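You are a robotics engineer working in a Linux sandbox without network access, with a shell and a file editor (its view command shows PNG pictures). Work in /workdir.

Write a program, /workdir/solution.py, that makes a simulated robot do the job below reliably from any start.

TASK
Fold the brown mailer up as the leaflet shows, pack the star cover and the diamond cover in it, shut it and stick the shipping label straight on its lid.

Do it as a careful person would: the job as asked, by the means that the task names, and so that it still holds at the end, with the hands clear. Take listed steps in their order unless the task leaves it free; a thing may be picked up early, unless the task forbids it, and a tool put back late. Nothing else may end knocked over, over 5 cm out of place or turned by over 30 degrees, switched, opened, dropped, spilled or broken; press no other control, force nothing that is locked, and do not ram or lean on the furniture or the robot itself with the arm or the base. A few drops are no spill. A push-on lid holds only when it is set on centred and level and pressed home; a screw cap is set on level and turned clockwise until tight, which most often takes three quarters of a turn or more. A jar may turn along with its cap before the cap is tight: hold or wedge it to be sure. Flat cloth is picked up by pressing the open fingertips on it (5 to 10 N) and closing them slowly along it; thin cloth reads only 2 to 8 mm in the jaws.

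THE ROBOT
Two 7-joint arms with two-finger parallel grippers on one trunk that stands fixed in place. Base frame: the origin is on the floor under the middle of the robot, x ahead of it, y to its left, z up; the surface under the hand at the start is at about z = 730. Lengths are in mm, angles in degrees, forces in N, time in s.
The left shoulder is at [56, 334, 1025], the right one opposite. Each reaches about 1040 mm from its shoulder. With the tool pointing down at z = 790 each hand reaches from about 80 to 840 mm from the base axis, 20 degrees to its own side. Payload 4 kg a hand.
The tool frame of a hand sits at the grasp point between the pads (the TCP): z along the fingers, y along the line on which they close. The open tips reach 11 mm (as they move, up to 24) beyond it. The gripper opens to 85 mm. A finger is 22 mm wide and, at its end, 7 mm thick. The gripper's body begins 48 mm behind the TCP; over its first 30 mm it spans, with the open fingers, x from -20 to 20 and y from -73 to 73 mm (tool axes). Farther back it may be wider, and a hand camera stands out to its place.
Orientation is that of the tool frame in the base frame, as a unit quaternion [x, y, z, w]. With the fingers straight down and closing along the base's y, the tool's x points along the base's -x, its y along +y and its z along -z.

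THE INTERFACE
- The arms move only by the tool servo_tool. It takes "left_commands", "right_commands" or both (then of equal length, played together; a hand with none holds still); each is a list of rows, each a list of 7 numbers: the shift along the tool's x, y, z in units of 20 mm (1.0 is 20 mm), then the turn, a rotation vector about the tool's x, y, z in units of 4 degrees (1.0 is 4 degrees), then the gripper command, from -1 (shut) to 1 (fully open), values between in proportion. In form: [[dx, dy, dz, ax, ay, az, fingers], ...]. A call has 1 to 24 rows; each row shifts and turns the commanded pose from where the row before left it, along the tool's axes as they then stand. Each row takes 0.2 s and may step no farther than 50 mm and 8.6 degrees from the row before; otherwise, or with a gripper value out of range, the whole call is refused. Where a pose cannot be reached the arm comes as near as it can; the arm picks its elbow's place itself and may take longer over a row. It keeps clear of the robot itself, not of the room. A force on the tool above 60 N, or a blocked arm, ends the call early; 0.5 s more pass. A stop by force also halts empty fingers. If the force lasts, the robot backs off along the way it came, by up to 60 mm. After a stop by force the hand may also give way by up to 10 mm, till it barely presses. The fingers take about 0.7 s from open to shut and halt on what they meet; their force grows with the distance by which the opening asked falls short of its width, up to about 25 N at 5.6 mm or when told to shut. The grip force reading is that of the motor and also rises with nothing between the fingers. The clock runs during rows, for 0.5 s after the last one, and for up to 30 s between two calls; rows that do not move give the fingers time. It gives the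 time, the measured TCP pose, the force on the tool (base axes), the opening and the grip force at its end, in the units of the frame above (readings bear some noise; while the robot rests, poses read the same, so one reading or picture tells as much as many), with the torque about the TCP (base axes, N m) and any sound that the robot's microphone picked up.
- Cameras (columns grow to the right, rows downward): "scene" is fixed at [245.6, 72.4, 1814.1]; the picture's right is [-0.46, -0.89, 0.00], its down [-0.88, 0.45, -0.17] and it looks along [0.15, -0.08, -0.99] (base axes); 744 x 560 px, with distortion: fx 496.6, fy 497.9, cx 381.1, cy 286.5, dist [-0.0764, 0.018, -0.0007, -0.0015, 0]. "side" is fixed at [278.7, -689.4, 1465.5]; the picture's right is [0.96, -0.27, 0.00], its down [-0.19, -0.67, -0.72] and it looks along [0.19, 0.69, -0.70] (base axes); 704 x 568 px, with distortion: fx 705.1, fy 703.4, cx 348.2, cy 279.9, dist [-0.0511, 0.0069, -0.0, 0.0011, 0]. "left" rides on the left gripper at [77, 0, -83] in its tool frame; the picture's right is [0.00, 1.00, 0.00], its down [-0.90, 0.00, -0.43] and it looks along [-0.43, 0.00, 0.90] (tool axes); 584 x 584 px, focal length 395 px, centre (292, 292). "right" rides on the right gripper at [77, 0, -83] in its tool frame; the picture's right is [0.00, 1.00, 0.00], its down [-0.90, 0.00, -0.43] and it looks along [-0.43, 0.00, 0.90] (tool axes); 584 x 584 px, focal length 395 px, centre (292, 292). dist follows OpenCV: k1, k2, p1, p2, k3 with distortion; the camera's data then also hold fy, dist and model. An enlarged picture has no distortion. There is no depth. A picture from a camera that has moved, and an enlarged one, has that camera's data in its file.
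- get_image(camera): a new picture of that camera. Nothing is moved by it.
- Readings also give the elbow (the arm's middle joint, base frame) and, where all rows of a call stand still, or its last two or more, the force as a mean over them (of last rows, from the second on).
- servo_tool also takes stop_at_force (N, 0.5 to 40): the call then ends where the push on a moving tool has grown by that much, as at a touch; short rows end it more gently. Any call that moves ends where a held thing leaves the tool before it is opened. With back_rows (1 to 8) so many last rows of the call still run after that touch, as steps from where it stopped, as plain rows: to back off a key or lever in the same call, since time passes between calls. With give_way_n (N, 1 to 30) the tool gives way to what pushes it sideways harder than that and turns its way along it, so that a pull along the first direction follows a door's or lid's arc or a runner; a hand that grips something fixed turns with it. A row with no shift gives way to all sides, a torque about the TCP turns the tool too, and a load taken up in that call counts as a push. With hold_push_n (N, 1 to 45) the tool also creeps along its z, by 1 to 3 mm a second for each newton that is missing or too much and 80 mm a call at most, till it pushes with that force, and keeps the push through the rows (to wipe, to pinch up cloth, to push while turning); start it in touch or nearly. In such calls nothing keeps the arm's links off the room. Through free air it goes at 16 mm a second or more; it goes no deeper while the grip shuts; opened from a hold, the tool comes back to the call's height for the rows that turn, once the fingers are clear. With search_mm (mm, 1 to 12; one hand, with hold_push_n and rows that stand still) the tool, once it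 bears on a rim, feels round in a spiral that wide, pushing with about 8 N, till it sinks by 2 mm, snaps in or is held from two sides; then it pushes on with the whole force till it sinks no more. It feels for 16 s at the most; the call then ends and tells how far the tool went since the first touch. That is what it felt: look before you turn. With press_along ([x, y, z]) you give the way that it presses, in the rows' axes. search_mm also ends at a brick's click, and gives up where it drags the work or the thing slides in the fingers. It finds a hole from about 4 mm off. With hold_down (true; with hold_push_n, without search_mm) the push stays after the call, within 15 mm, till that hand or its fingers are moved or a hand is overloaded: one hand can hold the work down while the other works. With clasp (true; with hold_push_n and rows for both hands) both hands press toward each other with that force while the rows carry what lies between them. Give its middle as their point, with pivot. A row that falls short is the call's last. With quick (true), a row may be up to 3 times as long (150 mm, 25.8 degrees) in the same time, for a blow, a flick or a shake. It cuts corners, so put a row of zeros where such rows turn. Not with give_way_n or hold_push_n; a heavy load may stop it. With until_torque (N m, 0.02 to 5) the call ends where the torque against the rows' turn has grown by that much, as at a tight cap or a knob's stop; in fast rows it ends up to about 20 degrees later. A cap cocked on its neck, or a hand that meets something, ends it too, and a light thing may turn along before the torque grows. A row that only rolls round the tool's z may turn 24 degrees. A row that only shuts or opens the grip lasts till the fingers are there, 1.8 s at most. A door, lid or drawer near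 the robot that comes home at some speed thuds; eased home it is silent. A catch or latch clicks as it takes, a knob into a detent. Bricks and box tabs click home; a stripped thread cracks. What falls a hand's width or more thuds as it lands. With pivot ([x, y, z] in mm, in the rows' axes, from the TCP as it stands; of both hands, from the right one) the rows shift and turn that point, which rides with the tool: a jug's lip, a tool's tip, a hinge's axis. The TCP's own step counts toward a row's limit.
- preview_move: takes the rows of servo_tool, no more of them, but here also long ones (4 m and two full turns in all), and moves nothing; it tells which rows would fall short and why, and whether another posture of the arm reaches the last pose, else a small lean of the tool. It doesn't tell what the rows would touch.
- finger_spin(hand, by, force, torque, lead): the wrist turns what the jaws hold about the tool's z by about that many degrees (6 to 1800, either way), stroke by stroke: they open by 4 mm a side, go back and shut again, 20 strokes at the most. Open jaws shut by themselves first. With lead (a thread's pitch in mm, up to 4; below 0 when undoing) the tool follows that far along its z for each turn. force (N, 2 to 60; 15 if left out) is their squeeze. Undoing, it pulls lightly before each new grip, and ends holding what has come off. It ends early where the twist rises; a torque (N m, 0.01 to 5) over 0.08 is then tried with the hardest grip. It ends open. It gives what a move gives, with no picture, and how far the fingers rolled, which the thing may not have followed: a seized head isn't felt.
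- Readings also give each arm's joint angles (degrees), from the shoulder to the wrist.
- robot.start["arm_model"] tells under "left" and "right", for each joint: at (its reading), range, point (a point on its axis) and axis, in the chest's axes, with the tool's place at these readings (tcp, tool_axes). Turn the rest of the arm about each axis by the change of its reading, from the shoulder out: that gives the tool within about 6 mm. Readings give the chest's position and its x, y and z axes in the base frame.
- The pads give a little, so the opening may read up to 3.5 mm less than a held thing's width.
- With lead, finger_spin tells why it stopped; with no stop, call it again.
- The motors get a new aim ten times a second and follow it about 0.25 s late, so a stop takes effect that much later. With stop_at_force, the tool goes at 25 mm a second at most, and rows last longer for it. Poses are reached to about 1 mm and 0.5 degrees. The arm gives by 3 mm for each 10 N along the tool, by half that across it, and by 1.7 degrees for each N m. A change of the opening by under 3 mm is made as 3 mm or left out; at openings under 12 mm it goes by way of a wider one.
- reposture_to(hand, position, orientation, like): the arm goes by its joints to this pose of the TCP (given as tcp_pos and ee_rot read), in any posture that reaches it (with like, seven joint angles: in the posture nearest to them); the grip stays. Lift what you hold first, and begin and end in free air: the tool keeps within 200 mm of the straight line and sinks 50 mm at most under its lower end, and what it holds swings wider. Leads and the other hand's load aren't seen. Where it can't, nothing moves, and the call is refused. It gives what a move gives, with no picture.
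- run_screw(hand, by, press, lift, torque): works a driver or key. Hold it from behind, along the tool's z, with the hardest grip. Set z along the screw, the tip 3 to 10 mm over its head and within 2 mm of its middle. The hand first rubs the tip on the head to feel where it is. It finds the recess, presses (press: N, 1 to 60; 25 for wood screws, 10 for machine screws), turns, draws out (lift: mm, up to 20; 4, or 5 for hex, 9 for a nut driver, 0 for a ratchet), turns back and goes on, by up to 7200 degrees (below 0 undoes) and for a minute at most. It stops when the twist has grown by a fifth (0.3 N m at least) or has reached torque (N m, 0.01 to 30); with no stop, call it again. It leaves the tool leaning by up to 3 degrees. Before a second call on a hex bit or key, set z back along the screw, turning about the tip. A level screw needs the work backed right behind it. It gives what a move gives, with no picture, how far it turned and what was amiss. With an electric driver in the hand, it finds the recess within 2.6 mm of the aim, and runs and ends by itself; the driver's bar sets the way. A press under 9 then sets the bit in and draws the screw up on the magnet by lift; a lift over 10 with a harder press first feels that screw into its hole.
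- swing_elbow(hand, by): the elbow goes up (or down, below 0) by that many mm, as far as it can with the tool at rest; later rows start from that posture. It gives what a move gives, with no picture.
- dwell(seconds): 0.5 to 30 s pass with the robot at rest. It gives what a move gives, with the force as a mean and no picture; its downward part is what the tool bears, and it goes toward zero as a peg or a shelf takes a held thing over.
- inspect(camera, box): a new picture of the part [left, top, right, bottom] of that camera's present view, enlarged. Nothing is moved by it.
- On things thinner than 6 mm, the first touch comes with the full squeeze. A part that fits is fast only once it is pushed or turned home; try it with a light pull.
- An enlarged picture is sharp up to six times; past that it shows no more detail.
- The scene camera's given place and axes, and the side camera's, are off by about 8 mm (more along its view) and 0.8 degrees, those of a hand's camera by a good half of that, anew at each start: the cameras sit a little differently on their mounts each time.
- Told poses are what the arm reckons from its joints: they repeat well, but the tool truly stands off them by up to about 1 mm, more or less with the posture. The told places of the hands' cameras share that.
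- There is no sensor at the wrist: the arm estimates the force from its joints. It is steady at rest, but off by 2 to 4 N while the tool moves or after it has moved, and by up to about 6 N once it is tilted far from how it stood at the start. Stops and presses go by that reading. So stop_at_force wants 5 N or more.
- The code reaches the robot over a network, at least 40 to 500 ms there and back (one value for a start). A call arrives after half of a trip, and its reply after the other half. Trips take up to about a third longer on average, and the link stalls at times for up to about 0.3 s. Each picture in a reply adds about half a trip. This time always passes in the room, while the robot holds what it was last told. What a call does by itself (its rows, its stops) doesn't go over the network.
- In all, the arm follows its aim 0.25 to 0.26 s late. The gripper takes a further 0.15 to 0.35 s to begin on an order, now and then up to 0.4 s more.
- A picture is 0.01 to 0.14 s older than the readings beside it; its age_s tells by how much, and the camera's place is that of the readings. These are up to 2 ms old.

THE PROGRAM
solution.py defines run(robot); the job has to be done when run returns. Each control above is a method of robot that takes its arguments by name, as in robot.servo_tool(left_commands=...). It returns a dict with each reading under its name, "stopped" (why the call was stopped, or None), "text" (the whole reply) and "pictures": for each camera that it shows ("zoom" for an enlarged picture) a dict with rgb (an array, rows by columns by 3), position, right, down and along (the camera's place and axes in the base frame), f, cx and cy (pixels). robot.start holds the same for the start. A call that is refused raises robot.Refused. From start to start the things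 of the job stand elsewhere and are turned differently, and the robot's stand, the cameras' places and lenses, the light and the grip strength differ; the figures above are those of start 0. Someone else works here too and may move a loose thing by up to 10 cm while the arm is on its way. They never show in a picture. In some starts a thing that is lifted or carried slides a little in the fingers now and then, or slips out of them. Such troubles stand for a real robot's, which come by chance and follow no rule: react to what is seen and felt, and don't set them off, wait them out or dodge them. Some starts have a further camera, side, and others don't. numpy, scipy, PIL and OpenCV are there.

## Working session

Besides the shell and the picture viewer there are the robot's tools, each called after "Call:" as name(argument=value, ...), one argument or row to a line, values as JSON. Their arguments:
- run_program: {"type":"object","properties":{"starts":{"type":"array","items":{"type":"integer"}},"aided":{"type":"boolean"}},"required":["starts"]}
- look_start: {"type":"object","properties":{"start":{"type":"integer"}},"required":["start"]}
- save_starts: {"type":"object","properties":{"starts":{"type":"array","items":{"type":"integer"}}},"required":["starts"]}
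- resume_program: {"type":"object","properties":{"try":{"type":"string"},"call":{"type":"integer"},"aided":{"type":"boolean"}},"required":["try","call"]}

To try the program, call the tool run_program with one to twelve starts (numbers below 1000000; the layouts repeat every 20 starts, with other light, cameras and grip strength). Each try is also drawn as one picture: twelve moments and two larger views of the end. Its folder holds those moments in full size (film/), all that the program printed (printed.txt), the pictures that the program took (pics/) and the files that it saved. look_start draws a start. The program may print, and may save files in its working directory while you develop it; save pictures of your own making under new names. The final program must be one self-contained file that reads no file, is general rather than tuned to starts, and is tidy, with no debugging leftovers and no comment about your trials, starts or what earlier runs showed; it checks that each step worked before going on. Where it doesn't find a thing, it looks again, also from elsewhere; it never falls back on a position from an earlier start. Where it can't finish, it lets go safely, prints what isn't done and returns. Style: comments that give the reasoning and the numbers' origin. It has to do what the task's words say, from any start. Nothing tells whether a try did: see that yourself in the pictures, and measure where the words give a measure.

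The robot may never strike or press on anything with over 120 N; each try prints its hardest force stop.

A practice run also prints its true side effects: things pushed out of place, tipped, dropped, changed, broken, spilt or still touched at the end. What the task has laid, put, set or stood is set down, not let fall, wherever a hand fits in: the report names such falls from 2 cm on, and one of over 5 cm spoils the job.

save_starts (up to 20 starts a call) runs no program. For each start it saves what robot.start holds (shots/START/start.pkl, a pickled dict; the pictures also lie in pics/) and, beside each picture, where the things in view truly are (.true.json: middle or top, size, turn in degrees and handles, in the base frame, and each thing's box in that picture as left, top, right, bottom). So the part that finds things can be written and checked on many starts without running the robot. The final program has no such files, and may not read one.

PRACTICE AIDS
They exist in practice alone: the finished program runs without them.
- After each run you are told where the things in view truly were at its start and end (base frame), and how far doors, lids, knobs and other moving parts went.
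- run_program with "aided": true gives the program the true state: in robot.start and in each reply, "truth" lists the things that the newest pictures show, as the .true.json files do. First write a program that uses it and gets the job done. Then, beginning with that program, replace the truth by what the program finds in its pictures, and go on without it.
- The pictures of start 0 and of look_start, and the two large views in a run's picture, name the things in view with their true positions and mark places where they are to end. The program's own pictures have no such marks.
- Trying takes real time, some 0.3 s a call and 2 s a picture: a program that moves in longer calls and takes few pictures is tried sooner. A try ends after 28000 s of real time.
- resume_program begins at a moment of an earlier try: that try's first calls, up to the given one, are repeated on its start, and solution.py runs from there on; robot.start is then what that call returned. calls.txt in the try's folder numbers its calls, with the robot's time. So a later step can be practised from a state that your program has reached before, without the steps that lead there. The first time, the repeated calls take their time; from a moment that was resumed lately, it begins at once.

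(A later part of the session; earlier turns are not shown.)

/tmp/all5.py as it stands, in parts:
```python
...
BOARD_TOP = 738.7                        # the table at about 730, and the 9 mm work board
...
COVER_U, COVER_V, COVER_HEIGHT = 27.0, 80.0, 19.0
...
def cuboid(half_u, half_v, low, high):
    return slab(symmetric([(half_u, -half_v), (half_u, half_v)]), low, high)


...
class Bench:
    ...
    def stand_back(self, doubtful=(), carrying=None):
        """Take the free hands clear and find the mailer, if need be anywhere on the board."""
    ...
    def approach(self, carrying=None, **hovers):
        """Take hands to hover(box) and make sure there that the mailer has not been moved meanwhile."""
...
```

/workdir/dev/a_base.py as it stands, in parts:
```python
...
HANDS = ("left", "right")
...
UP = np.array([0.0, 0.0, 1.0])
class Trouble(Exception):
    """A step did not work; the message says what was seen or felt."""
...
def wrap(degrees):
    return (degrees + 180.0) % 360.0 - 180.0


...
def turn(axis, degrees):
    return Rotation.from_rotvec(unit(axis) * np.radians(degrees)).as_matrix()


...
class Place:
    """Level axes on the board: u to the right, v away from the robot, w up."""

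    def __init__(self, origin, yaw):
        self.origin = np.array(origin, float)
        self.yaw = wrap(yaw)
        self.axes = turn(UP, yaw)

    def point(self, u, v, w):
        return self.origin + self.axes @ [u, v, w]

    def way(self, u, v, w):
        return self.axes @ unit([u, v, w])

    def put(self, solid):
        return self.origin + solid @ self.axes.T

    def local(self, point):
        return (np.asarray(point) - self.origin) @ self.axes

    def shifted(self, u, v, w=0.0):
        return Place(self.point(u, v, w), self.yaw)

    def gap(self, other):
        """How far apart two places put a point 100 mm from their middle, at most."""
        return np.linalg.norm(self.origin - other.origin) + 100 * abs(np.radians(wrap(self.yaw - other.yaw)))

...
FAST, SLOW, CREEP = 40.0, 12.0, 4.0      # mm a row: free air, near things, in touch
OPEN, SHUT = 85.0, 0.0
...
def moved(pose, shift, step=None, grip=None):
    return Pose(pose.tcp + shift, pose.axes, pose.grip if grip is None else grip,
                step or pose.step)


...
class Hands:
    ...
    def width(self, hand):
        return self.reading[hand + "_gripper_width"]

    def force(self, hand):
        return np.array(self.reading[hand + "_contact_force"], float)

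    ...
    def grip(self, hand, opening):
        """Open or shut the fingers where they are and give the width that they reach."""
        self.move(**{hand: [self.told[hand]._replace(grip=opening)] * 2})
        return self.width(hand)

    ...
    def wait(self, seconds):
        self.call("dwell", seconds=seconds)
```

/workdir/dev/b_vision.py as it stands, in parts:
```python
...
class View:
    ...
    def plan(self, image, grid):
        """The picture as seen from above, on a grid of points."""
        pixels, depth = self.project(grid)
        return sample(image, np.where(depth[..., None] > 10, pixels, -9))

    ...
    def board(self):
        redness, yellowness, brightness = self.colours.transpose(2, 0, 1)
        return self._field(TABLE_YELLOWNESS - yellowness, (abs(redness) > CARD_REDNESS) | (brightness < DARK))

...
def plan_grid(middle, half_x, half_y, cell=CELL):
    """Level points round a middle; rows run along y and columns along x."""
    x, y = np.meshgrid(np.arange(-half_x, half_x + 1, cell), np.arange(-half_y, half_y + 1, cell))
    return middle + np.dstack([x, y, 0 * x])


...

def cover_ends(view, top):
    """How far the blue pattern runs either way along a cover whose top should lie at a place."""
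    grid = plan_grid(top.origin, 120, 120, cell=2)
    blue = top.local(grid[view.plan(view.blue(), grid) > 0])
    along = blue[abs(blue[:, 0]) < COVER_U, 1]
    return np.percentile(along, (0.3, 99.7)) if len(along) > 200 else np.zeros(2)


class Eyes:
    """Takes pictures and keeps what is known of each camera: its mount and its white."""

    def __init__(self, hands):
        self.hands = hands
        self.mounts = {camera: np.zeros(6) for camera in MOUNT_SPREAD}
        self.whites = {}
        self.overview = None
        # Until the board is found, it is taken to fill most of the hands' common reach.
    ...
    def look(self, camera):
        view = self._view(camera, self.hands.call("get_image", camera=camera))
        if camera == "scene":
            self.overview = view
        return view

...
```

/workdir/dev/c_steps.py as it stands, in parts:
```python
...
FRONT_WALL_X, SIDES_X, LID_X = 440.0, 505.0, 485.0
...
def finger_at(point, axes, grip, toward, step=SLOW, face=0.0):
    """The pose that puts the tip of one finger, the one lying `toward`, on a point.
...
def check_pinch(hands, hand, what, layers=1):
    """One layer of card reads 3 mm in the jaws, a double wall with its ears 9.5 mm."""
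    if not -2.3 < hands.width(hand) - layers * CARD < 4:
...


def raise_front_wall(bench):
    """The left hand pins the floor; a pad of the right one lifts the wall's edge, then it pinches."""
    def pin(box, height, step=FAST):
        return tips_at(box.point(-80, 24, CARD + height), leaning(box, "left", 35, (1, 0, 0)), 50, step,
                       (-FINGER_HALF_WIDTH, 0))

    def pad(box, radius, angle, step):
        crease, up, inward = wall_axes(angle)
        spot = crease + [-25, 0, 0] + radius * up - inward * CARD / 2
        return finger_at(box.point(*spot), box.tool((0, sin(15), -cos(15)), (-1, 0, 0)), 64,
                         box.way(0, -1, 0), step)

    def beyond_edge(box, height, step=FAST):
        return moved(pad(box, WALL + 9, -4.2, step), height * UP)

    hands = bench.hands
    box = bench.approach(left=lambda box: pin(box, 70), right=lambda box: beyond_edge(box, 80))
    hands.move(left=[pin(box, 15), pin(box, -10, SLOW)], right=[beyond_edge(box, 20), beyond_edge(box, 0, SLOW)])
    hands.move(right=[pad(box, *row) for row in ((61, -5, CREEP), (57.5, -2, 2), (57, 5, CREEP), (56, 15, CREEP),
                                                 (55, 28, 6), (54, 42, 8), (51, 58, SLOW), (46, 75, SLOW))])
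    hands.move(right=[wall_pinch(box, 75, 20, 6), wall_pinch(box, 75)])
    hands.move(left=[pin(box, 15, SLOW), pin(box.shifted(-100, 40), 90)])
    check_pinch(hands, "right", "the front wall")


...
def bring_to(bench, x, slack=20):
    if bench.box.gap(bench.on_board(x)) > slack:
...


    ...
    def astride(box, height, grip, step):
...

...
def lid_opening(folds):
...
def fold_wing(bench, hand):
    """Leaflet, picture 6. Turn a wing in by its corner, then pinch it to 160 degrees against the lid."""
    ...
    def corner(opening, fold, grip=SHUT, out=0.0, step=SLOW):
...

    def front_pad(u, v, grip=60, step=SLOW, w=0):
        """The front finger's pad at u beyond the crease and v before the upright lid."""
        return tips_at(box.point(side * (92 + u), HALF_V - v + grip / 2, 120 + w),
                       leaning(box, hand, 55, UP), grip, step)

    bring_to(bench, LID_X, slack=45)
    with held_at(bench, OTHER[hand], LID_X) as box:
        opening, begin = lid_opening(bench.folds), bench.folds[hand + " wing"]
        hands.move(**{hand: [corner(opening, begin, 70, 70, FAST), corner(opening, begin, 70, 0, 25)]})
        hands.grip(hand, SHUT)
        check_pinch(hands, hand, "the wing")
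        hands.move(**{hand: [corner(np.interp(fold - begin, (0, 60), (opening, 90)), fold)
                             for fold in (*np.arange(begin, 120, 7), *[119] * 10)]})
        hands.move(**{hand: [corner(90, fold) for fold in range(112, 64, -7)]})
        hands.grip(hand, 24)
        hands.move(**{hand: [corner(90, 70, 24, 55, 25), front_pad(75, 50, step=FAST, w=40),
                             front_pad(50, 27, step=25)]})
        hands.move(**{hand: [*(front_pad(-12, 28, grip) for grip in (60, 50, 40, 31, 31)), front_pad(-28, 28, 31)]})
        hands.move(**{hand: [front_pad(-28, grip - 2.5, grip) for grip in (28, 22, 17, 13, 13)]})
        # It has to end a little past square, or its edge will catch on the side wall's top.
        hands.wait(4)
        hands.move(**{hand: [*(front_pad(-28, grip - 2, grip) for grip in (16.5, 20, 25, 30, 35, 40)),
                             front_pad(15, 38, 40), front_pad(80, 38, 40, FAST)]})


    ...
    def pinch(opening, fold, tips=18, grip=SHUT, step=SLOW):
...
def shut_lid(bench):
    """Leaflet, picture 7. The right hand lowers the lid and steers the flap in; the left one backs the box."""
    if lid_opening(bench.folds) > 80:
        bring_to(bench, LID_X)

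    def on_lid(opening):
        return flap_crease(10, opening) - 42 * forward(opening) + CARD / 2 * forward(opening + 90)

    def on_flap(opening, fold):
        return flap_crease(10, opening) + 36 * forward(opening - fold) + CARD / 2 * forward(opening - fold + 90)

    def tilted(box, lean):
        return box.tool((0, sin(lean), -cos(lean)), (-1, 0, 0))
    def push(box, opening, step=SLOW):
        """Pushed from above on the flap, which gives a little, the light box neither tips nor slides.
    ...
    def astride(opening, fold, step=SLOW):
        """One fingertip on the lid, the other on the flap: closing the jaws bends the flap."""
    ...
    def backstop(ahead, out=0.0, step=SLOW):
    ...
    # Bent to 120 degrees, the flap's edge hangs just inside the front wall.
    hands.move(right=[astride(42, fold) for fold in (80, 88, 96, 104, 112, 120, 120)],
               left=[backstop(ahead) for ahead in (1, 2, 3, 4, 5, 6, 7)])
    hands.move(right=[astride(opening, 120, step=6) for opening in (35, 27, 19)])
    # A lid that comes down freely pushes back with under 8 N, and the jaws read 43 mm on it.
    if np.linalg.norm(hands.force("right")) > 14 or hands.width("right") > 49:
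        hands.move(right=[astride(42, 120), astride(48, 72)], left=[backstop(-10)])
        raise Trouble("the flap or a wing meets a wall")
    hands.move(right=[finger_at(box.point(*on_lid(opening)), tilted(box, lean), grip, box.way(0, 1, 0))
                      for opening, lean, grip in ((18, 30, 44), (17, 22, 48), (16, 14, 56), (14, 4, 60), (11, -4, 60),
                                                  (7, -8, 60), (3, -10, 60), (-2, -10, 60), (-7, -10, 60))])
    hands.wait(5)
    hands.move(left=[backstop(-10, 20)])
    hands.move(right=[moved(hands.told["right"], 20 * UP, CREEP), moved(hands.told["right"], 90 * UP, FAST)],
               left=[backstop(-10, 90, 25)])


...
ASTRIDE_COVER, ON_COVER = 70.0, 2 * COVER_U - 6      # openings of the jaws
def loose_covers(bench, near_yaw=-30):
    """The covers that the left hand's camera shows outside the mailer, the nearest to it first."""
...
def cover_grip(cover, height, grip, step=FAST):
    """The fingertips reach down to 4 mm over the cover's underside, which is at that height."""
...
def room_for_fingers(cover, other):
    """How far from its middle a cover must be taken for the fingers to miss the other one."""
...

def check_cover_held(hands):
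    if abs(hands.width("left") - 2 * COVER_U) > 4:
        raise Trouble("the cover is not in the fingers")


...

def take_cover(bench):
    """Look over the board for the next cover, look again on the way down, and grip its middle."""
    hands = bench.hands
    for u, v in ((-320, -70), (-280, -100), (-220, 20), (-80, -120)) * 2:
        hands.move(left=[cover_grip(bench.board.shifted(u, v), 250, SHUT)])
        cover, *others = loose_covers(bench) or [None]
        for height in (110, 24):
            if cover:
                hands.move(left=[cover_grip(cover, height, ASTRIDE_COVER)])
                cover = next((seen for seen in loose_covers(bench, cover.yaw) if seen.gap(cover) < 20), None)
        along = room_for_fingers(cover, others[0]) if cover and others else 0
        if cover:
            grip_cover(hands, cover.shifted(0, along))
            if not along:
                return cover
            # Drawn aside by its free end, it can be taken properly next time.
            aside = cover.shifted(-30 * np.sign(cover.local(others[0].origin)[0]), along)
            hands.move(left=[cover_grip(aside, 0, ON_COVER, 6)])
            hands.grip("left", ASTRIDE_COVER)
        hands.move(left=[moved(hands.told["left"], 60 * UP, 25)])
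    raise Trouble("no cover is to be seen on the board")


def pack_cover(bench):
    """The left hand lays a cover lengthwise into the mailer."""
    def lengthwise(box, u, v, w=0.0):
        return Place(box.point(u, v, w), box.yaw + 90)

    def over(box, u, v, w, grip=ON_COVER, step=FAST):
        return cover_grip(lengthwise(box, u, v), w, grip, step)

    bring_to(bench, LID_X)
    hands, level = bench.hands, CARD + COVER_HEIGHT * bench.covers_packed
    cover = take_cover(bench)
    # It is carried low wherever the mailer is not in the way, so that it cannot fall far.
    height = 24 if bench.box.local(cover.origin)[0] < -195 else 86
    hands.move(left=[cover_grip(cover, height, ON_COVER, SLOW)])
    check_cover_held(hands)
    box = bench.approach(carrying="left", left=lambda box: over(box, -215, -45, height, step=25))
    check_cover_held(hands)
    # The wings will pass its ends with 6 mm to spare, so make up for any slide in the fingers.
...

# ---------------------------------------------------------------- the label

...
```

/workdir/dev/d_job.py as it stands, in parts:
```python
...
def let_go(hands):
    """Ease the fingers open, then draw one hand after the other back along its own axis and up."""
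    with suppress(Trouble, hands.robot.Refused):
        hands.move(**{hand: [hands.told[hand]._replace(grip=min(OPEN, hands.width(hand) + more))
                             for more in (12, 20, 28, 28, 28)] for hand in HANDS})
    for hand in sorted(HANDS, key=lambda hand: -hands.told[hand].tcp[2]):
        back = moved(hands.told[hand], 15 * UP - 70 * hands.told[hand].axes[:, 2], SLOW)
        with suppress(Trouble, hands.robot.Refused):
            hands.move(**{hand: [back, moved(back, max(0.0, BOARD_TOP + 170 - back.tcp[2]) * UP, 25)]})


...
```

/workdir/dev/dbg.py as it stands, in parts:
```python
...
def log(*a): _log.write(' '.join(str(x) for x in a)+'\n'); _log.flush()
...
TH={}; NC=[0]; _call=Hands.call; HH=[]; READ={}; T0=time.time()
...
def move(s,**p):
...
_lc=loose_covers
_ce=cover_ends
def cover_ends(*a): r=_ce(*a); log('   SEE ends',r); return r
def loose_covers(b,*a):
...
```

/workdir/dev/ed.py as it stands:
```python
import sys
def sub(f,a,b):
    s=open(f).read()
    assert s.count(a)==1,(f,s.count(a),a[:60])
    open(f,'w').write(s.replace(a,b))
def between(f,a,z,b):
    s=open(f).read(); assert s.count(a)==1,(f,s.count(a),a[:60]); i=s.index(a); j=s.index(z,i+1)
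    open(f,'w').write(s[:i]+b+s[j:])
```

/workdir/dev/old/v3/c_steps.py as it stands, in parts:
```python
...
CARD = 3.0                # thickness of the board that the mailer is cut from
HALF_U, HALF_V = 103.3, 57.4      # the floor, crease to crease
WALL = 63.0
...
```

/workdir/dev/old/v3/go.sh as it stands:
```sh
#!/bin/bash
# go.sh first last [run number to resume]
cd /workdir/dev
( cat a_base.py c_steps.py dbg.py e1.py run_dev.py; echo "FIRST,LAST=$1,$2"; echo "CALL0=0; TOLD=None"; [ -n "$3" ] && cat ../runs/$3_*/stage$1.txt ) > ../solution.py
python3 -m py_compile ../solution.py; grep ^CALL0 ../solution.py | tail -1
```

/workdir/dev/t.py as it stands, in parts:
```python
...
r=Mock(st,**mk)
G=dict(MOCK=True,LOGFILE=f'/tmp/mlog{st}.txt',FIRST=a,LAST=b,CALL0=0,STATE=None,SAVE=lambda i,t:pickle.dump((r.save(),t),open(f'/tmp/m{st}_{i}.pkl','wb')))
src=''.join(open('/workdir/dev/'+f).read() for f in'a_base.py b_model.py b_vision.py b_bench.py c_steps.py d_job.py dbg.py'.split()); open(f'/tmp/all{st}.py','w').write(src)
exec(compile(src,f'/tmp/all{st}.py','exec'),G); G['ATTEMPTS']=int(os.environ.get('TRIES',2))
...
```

```bash
cd /workdir/dev
python3 - <<'E'
from ed import *
sub('a_base.py','''    """Level axes on the board: u to the right, v away from the robot, w up."""

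    def __init__(self, origin, yaw):
        self.origin = np.array(origin, float)
        self.yaw = wrap(yaw)
        self.axes = turn(UP, yaw)
''','''    """A thing's own axes: u to the right, v away from the robot, w up. A pitch raises its v end."""

    def __init__(self, origin, yaw, pitch=0.0):
        self.origin = np.array(origin, float)
        self.yaw, self.pitch = wrap(yaw), pitch
        self.axes = turn(UP, yaw) @ turn((1, 0, 0), pitch)
''')
sub('a_base.py','return Place(self.point(u, v, w), self.yaw)','return Place(self.point(u, v, w), self.yaw, self.pitch)')
between('b_vision.py','def cover_ends(view, top):','class Eyes','''def cover_slide(view, top):
    """How far a cover, whose top should lie at a place, has slid along its length; 0 if that is unclear."""
    grid = plan_grid(top.origin, 120, 120, cell=2)
    blue = top.local(grid[view.plan(view.blue(), grid) > 0])
    along = blue[abs(blue[:, 0]) < COVER_U, 1]
    # The pattern begins 2 mm from the end.
    slide = np.percentile(along, 0.3) + COVER_V - 2 if len(along) > 200 else 0.0
    return slide if 3 < abs(slide) < 30 else 0.0


def cover_in_space(views, middle, packed):
    """The top of a cover that lies about along the v of a place, at any height and pitch, or None.

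    Only on the plane of its top does its pattern show in the same spots in
    both views. Tops up to the height `packed` are passed over near the middle.
    """
    fields = [view.blue() for view in views]
    sheet = plan_grid([0, 80, 0], 100, 260, cell=2)
    found = [(0.08, None)]
    for pitch in range(-55, 41, 5):
        for height in range(-60, 200, 3):
            plane = Place(middle.origin, middle.yaw, pitch).shifted(0, 0, height)
            points = plane.put(sheet)
            first, second = (np.nan_to_num(np.sign(view.plan(field, points))) for view, field in zip(views, fields))
            match = cv2.blur(np.float32(first + second > 1) - (first * second < 0), (int(COVER_U), int(COVER_V)))
            across, along, up = middle.local(points).transpose(2, 0, 1)
            match[(up < 12) | (up > WALL + 30) | (np.hypot(across, along) < 70) & (up < packed)] = 0
            found.append((match.max(), Place(points.reshape(-1, 3)[match.argmax()], middle.yaw, pitch)))
    return max(found, key=lambda pair: pair[0])[1]


''')
between('c_steps.py','def check_cover_held(hands):','def take_cover','''def holds_cover(hands):
    return abs(hands.width("left") - 2 * COVER_U) < 4


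def grip_cover(hands, cover):
    """Go down astride a cover and grip it, unless a finger meets something."""
    hands.move(left=[cover_grip(cover, 22, ASTRIDE_COVER, SLOW)])
    before = hands.force("left")
    hands.move(left=[cover_grip(cover, 6, ASTRIDE_COVER, 6)])
    if (hands.force("left") - before)[2] < 7:
        hands.move(left=[cover_grip(cover, 0, grip) for grip in (ASTRIDE_COVER, ASTRIDE_COVER, *[ON_COVER] * 3)])
    return holds_cover(hands)


''')
between('c_steps.py','def take_cover(bench):','# ---------------------------------------------------------------- the label','''def take_cover(bench):
    """Look over the board for the next cover, look again on the way down, and grip its middle."""
    hands = bench.hands
    for u, v in ((-320, -70), (-280, -100), (-220, -20), (-80, -140)) * 2:
        hands.move(left=[cover_grip(bench.board.shifted(u, v), 250, SHUT)])
        cover, *others = loose_covers(bench) or [None]
        for height in (110, 26):
            if cover:
                hands.move(left=[cover_grip(cover, height, ASTRIDE_COVER)])
                cover = next((seen for seen in loose_covers(bench, cover.yaw) if seen.gap(cover) < 20), None)
        along = room_for_fingers(cover, others[0]) if cover and others else 0
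        if cover and grip_cover(hands, cover.shifted(0, along)):
            if not along:
                return cover
            # Drawn aside by its free end, it can be taken properly next time.
            aside = cover.shifted(-30 * np.sign(cover.local(others[0].origin)[0]), along)
            hands.move(left=[cover_grip(aside, 0, ON_COVER, 6)])
        hands.grip("left", ASTRIDE_COVER)
        hands.move(left=[moved(hands.told["left"], 60 * UP, 25)])
    raise Trouble("no cover is to be had on the board")


def lengthwise(box, u=0.0, v=0.0, w=0.0):
    """The place of a cover that lies along the mailer."""
    return Place(box.point(u, v, w), box.yaw + 90)


def carry_cover(bench, cover):
    """Lay the gripped cover into the mailer. With or without it, the hand leaves by the way it came."""
    def over(box, u, v, w, grip=ON_COVER, step=FAST):
        return cover_grip(lengthwise(box, u, v), w, grip, step)

    hands = bench.hands
    # It is carried low wherever the mailer is not in the way, so that it cannot fall far.
    u, _, w = bench.box.local(cover.origin)
    height = 24 if u < -195 else 84
    hands.move(left=[moved(hands.told["left"], (height - w) * UP, SLOW)])
    box = bench.approach(carrying="left", left=lambda box: over(box, -215, -45, height, step=25))
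    if not holds_cover(hands):
        hands.move(left=[over(box, -215, -45, 110)])
        return
    # The wings will pass its ends with 6 mm to spare, so make up for any slide in the fingers.
    box = box.shifted(cover_slide(bench.eyes.look("left"), lengthwise(box, -215, -45, height + COVER_HEIGHT - 4)), 0)
    # It passes before the lid's wings, and only then goes back between them.
    hands.move(left=[over(box, -215, -45, 84), over(box, -45, -45, 84), over(box, 0, -2, 76),
                     over(box, 0, -2, WALL - 10, step=SLOW)])
    if holds_cover(hands):
        # With the cover less than 13 mm over the floor, the finger links would bear on the walls.
        hands.move(left=[over(box, 0, -2, CARD + max(13, COVER_HEIGHT * bench.covers_packed + 1), step=6)])
    hands.grip("left", 60)
    hands.move(left=[over(box, 0, -2, WALL - 10, 60, SLOW), over(box, 0, -2, 76, 60, 25), over(box, 0, -20, 92, 60),
                     over(box, 0, -60, 110, 60)])


def pack_cover(bench):
    """The left hand packs a cover, looks where it lies, and takes it again if it has fallen on a wall."""
    bring_to(bench, LID_X)
    hands, cover = bench.hands, take_cover(bench)
    for _ in range(3):
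        carry_cover(bench, cover)
        views = []
        for u in (-60, -160):
            hands.move(left=[cover_grip(lengthwise(bench.box, u, -60), 190, OPEN)])
            views.append(bench.eyes.look("left"))
        top = cover_in_space(views, lengthwise(bench.box), CARD + COVER_HEIGHT * bench.covers_packed + 9)
        if top is None:
            break
        if (abs(bench.box.local(top.put(cuboid(0, COVER_V, 0, 0)))) < [HALF_U, HALF_V, WALL - 5]).all():
            bench.covers_packed += 1
            return
        cover = top.shifted(0, 0, -COVER_HEIGHT)
        if cover.origin[2] < BOARD_TOP + 8:
            break
        hands.move(left=[cover_grip(cover, 70, ASTRIDE_COVER)])
        if not grip_cover(hands, cover):
            hands.move(left=[cover_grip(cover, 70, ASTRIDE_COVER, SLOW)])
            break
    raise Trouble("the cover does not lie in the mailer")


''')
# wings: second phase alone for a wing that already stands
between('c_steps.py','''        opening, begin = lid_opening(bench.folds), bench.folds[hand + " wing"]''','''        hands.move(**{hand: [*(front_pad(-12''','''        opening, begin = lid_opening(bench.folds), bench.folds[hand + " wing"]
        if begin < 64:
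            hands.move(**{hand: [corner(opening, begin, 70, 70, FAST), corner(opening, begin, 70, 0, 25)]})
            hands.grip(hand, SHUT)
            check_pinch(hands, hand, "the wing")
            hands.move(**{hand: [corner(np.interp(fold - begin, (0, 55), (opening, 90)), fold)
                                 for fold in (*np.arange(begin, 120, 7), 119)]})
            hands.wait(5)
            hands.move(**{hand: [corner(90, fold) for fold in range(112, 64, -7)]})
            hands.grip(hand, 24)
            hands.move(**{hand: [corner(90, 70, 24, 55, 25)]})
        hands.move(**{hand: [front_pad(75, 50, step=FAST, w=40), front_pad(50, 27, step=25)]})
''')
between('c_steps.py','''    if lid_opening(bench.folds) > 80:
        bring_to(bench, LID_X)
''','''    def on_lid''','''''')
between('c_steps.py','''    hands = bench.hands
    box = bench.approach(right=lambda box: push(''','''    hands.move(right=[finger_at(box.point(*on_lid''','''    def check_free(reached, widest):
        """A lid that comes down freely pushes back with under 8 N, and leaves the fingertips straight."""
        if np.linalg.norm(hands.force("right")) > 14 or hands.width("right") > widest:
            hands.move(right=[*reached, *(push(box, opening) for opening in range(52, 113, 10))], left=[backstop(-10)])
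            hands.move(right=[push(box.shifted(170, 45, 10), 112, FAST)], left=[backstop(-10, 90, 25)])
            if not reached:
                bench.folds.update({hand + " wing": 75 for hand in HANDS})
            raise Trouble(f"{'the flap' if reached else 'a wing'} meets a wall")

    hands = bench.hands
    if lid_opening(bench.folds) > 70:
        for hand in HANDS:
            if bench.folds[hand + " wing"] < 83:
                fold_wing(bench, hand)
                bench.folds[hand + " wing"] = 93
                bench.stand_back()
        bring_to(bench, LID_X)
    box = bench.approach(right=lambda box: push(box.shifted(170, 45, 10), 112, FAST))
    hands.move(right=[push(box.shifted(0, 45), 112, FAST), *(push(box, opening) for opening in range(112, 61, -10))])
    hands.move(left=[moved(backstop(-15, 60, FAST), box.axes @ [-130, 0, 40]), backstop(-15, 30, FAST),
                     backstop(-10), backstop(0, step=CREEP)])
    if np.linalg.norm(hands.force("left")) > 15:
        raise Trouble("the left hand does not get behind the mailer")
    hands.move(right=[*(push(box, opening) for opening in (58, 54, 50, 46, 42, 42)), astride(42, 72)])
    check_free([], 71)
    # Bent to 120 degrees, the flap's edge hangs just inside the front wall.
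    hands.move(right=[astride(42, fold) for fold in (80, 88, 96, 104, 112, 120, 120)],
               left=[backstop(ahead) for ahead in (1, 2, 3, 4, 5, 6, 7)])
    hands.move(right=[astride(opening, 120, step=6) for opening in (35, 27, 19)])
    check_free([astride(42, 120), astride(42, 72)], 49)
''')
sub('d_job.py','15 * UP - 70 *','15 * UP - 100 *')
s=open('dbg.py').read()
s=s.replace('''_ce=cover_ends
def cover_ends(*a): r=_ce(*a); log('   SEE ends',r); return r''','''_ce=cover_slide; _cs=cover_in_space
def cover_slide(*a): r=_ce(*a); log('   SEE slide',r); return r
def cover_in_space(*a):
    t=time.process_time(); r=_cs(*a); log(f'   SEE {NC[0]} in space',r and (r.point(0,0,-9.5),r.pitch),*[TH[n]['centre'] for n in('star cover','diamond cover')],f'{time.process_time()-t:.1f}s'); return r''')
open('dbg.py','w').write(s)
E
(time python3 t.py 5 9 12) 2>&1 | tail -4; grep -E 'SEE|PRINT|touch|WARN|===' /tmp/mlog5.txt | cut -c1-200 | head -50
```

```text
real	0m18.525s
user	0m18.551s
sys	0m0.092s
=== pack the first cover 
   SEE 234 covers star [ 1.4 -0.4] 0.0 diam [ 1.4 -0.4] 0.0
   SEE 236 covers star [ 1.4 -0.4] 0.0 diam [-5.6 -0.4] 0.0
   SEE 238 covers star [ 2.4 -0.4] 0.0 diam [-12.1 -15.7] 33.7
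   SEE 246 ag 1.00 err [-0.1 -0.3] 0.1
   SEE slide -3.4568871235662897
      touch Lfol+/fw:1
      touch Lcou-/lid:20 Lfol+/fw:20 Lfol-/lid:16 Lpad+/star cover:0 Lpad-/star cover:0
      touch Lcou-/lid:15 Lfol+/fw:16
   SEE 255 in space (array([430.3, 239.7, 748.5]), -25) [488.1, -131.7, 751.1] [483.0, 237.0, 748.2] 4.9s
PRINT Trying to pack the first cover: the cover does not lie in the mailer
=== pack the first cover again
   SEE 262 ag 1.00 err [-0.1  0. ] -0.1
   SEE 264 covers diam [ 1.4 -0.4] 0.0
   SEE 266 covers diam [ 1.4 -0.4] 0.0
   SEE 268 covers diam [ 2.4 -0.4] 0.0
   SEE 276 ag 1.00 err [-0.  -0.2] 0.1
   SEE slide -3.6250029117494336
      touch Lcou-/lid:15 Lfol+/fw:23 Lfol-/lid:15
      touch Lcou-/lid:14 Lfol+/fw:15
   SEE 285 in space (array([ 491.3, -105.1,  745.7]), -55) [486.4, -131.7, 751.1] [485.0, -131.8, 770.1] 4.8s
PRINT Trying to pack the first cover: the cover does not lie in the mailer
PRINT Not done: pack the first cover, pack the second cover, shut the lid
```

```bash
cd /workdir/dev && wc -l *.py && cat go.sh
```

```text
   263 a_base.py
   121 b_bench.py
    81 b_model.py
   354 b_vision.py
   685 c_steps.py
    20 col.py
    66 d_job.py
    98 dbg.py
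    80 e1.py
     8 ed.py
    17 ik1.py
     8 ik2.py
   102 lib0.py
   269 mock.py
    11 mont.py
    10 run_dev.py
    12 t.py
    17 v1.py
    15 v2.py
    14 viz.py
     9 x1.py
  2260 total
#!/bin/bash
# go.sh first last [run number to resume] ; go.sh final
cd /workdir/dev; P="a_base.py b_model.py b_vision.py b_bench.py c_steps.py d_job.py"
if [ "$1" = final ]; then cat $P > ../solution.py; else
( cat $P dbg.py $EXTRA; echo "FIRST,LAST=$1,$2"; echo "CALL0=0; STATE=None"; [ -n "$3" ] && cat ../runs/$3*/stage$1.txt; [ -n "$TRIES" ] && echo "ATTEMPTS=$TRIES" ) > ../solution.py; fi
python3 -m py_compile ../solution.py; grep ^CALL0 ../solution.py | tail -1
```

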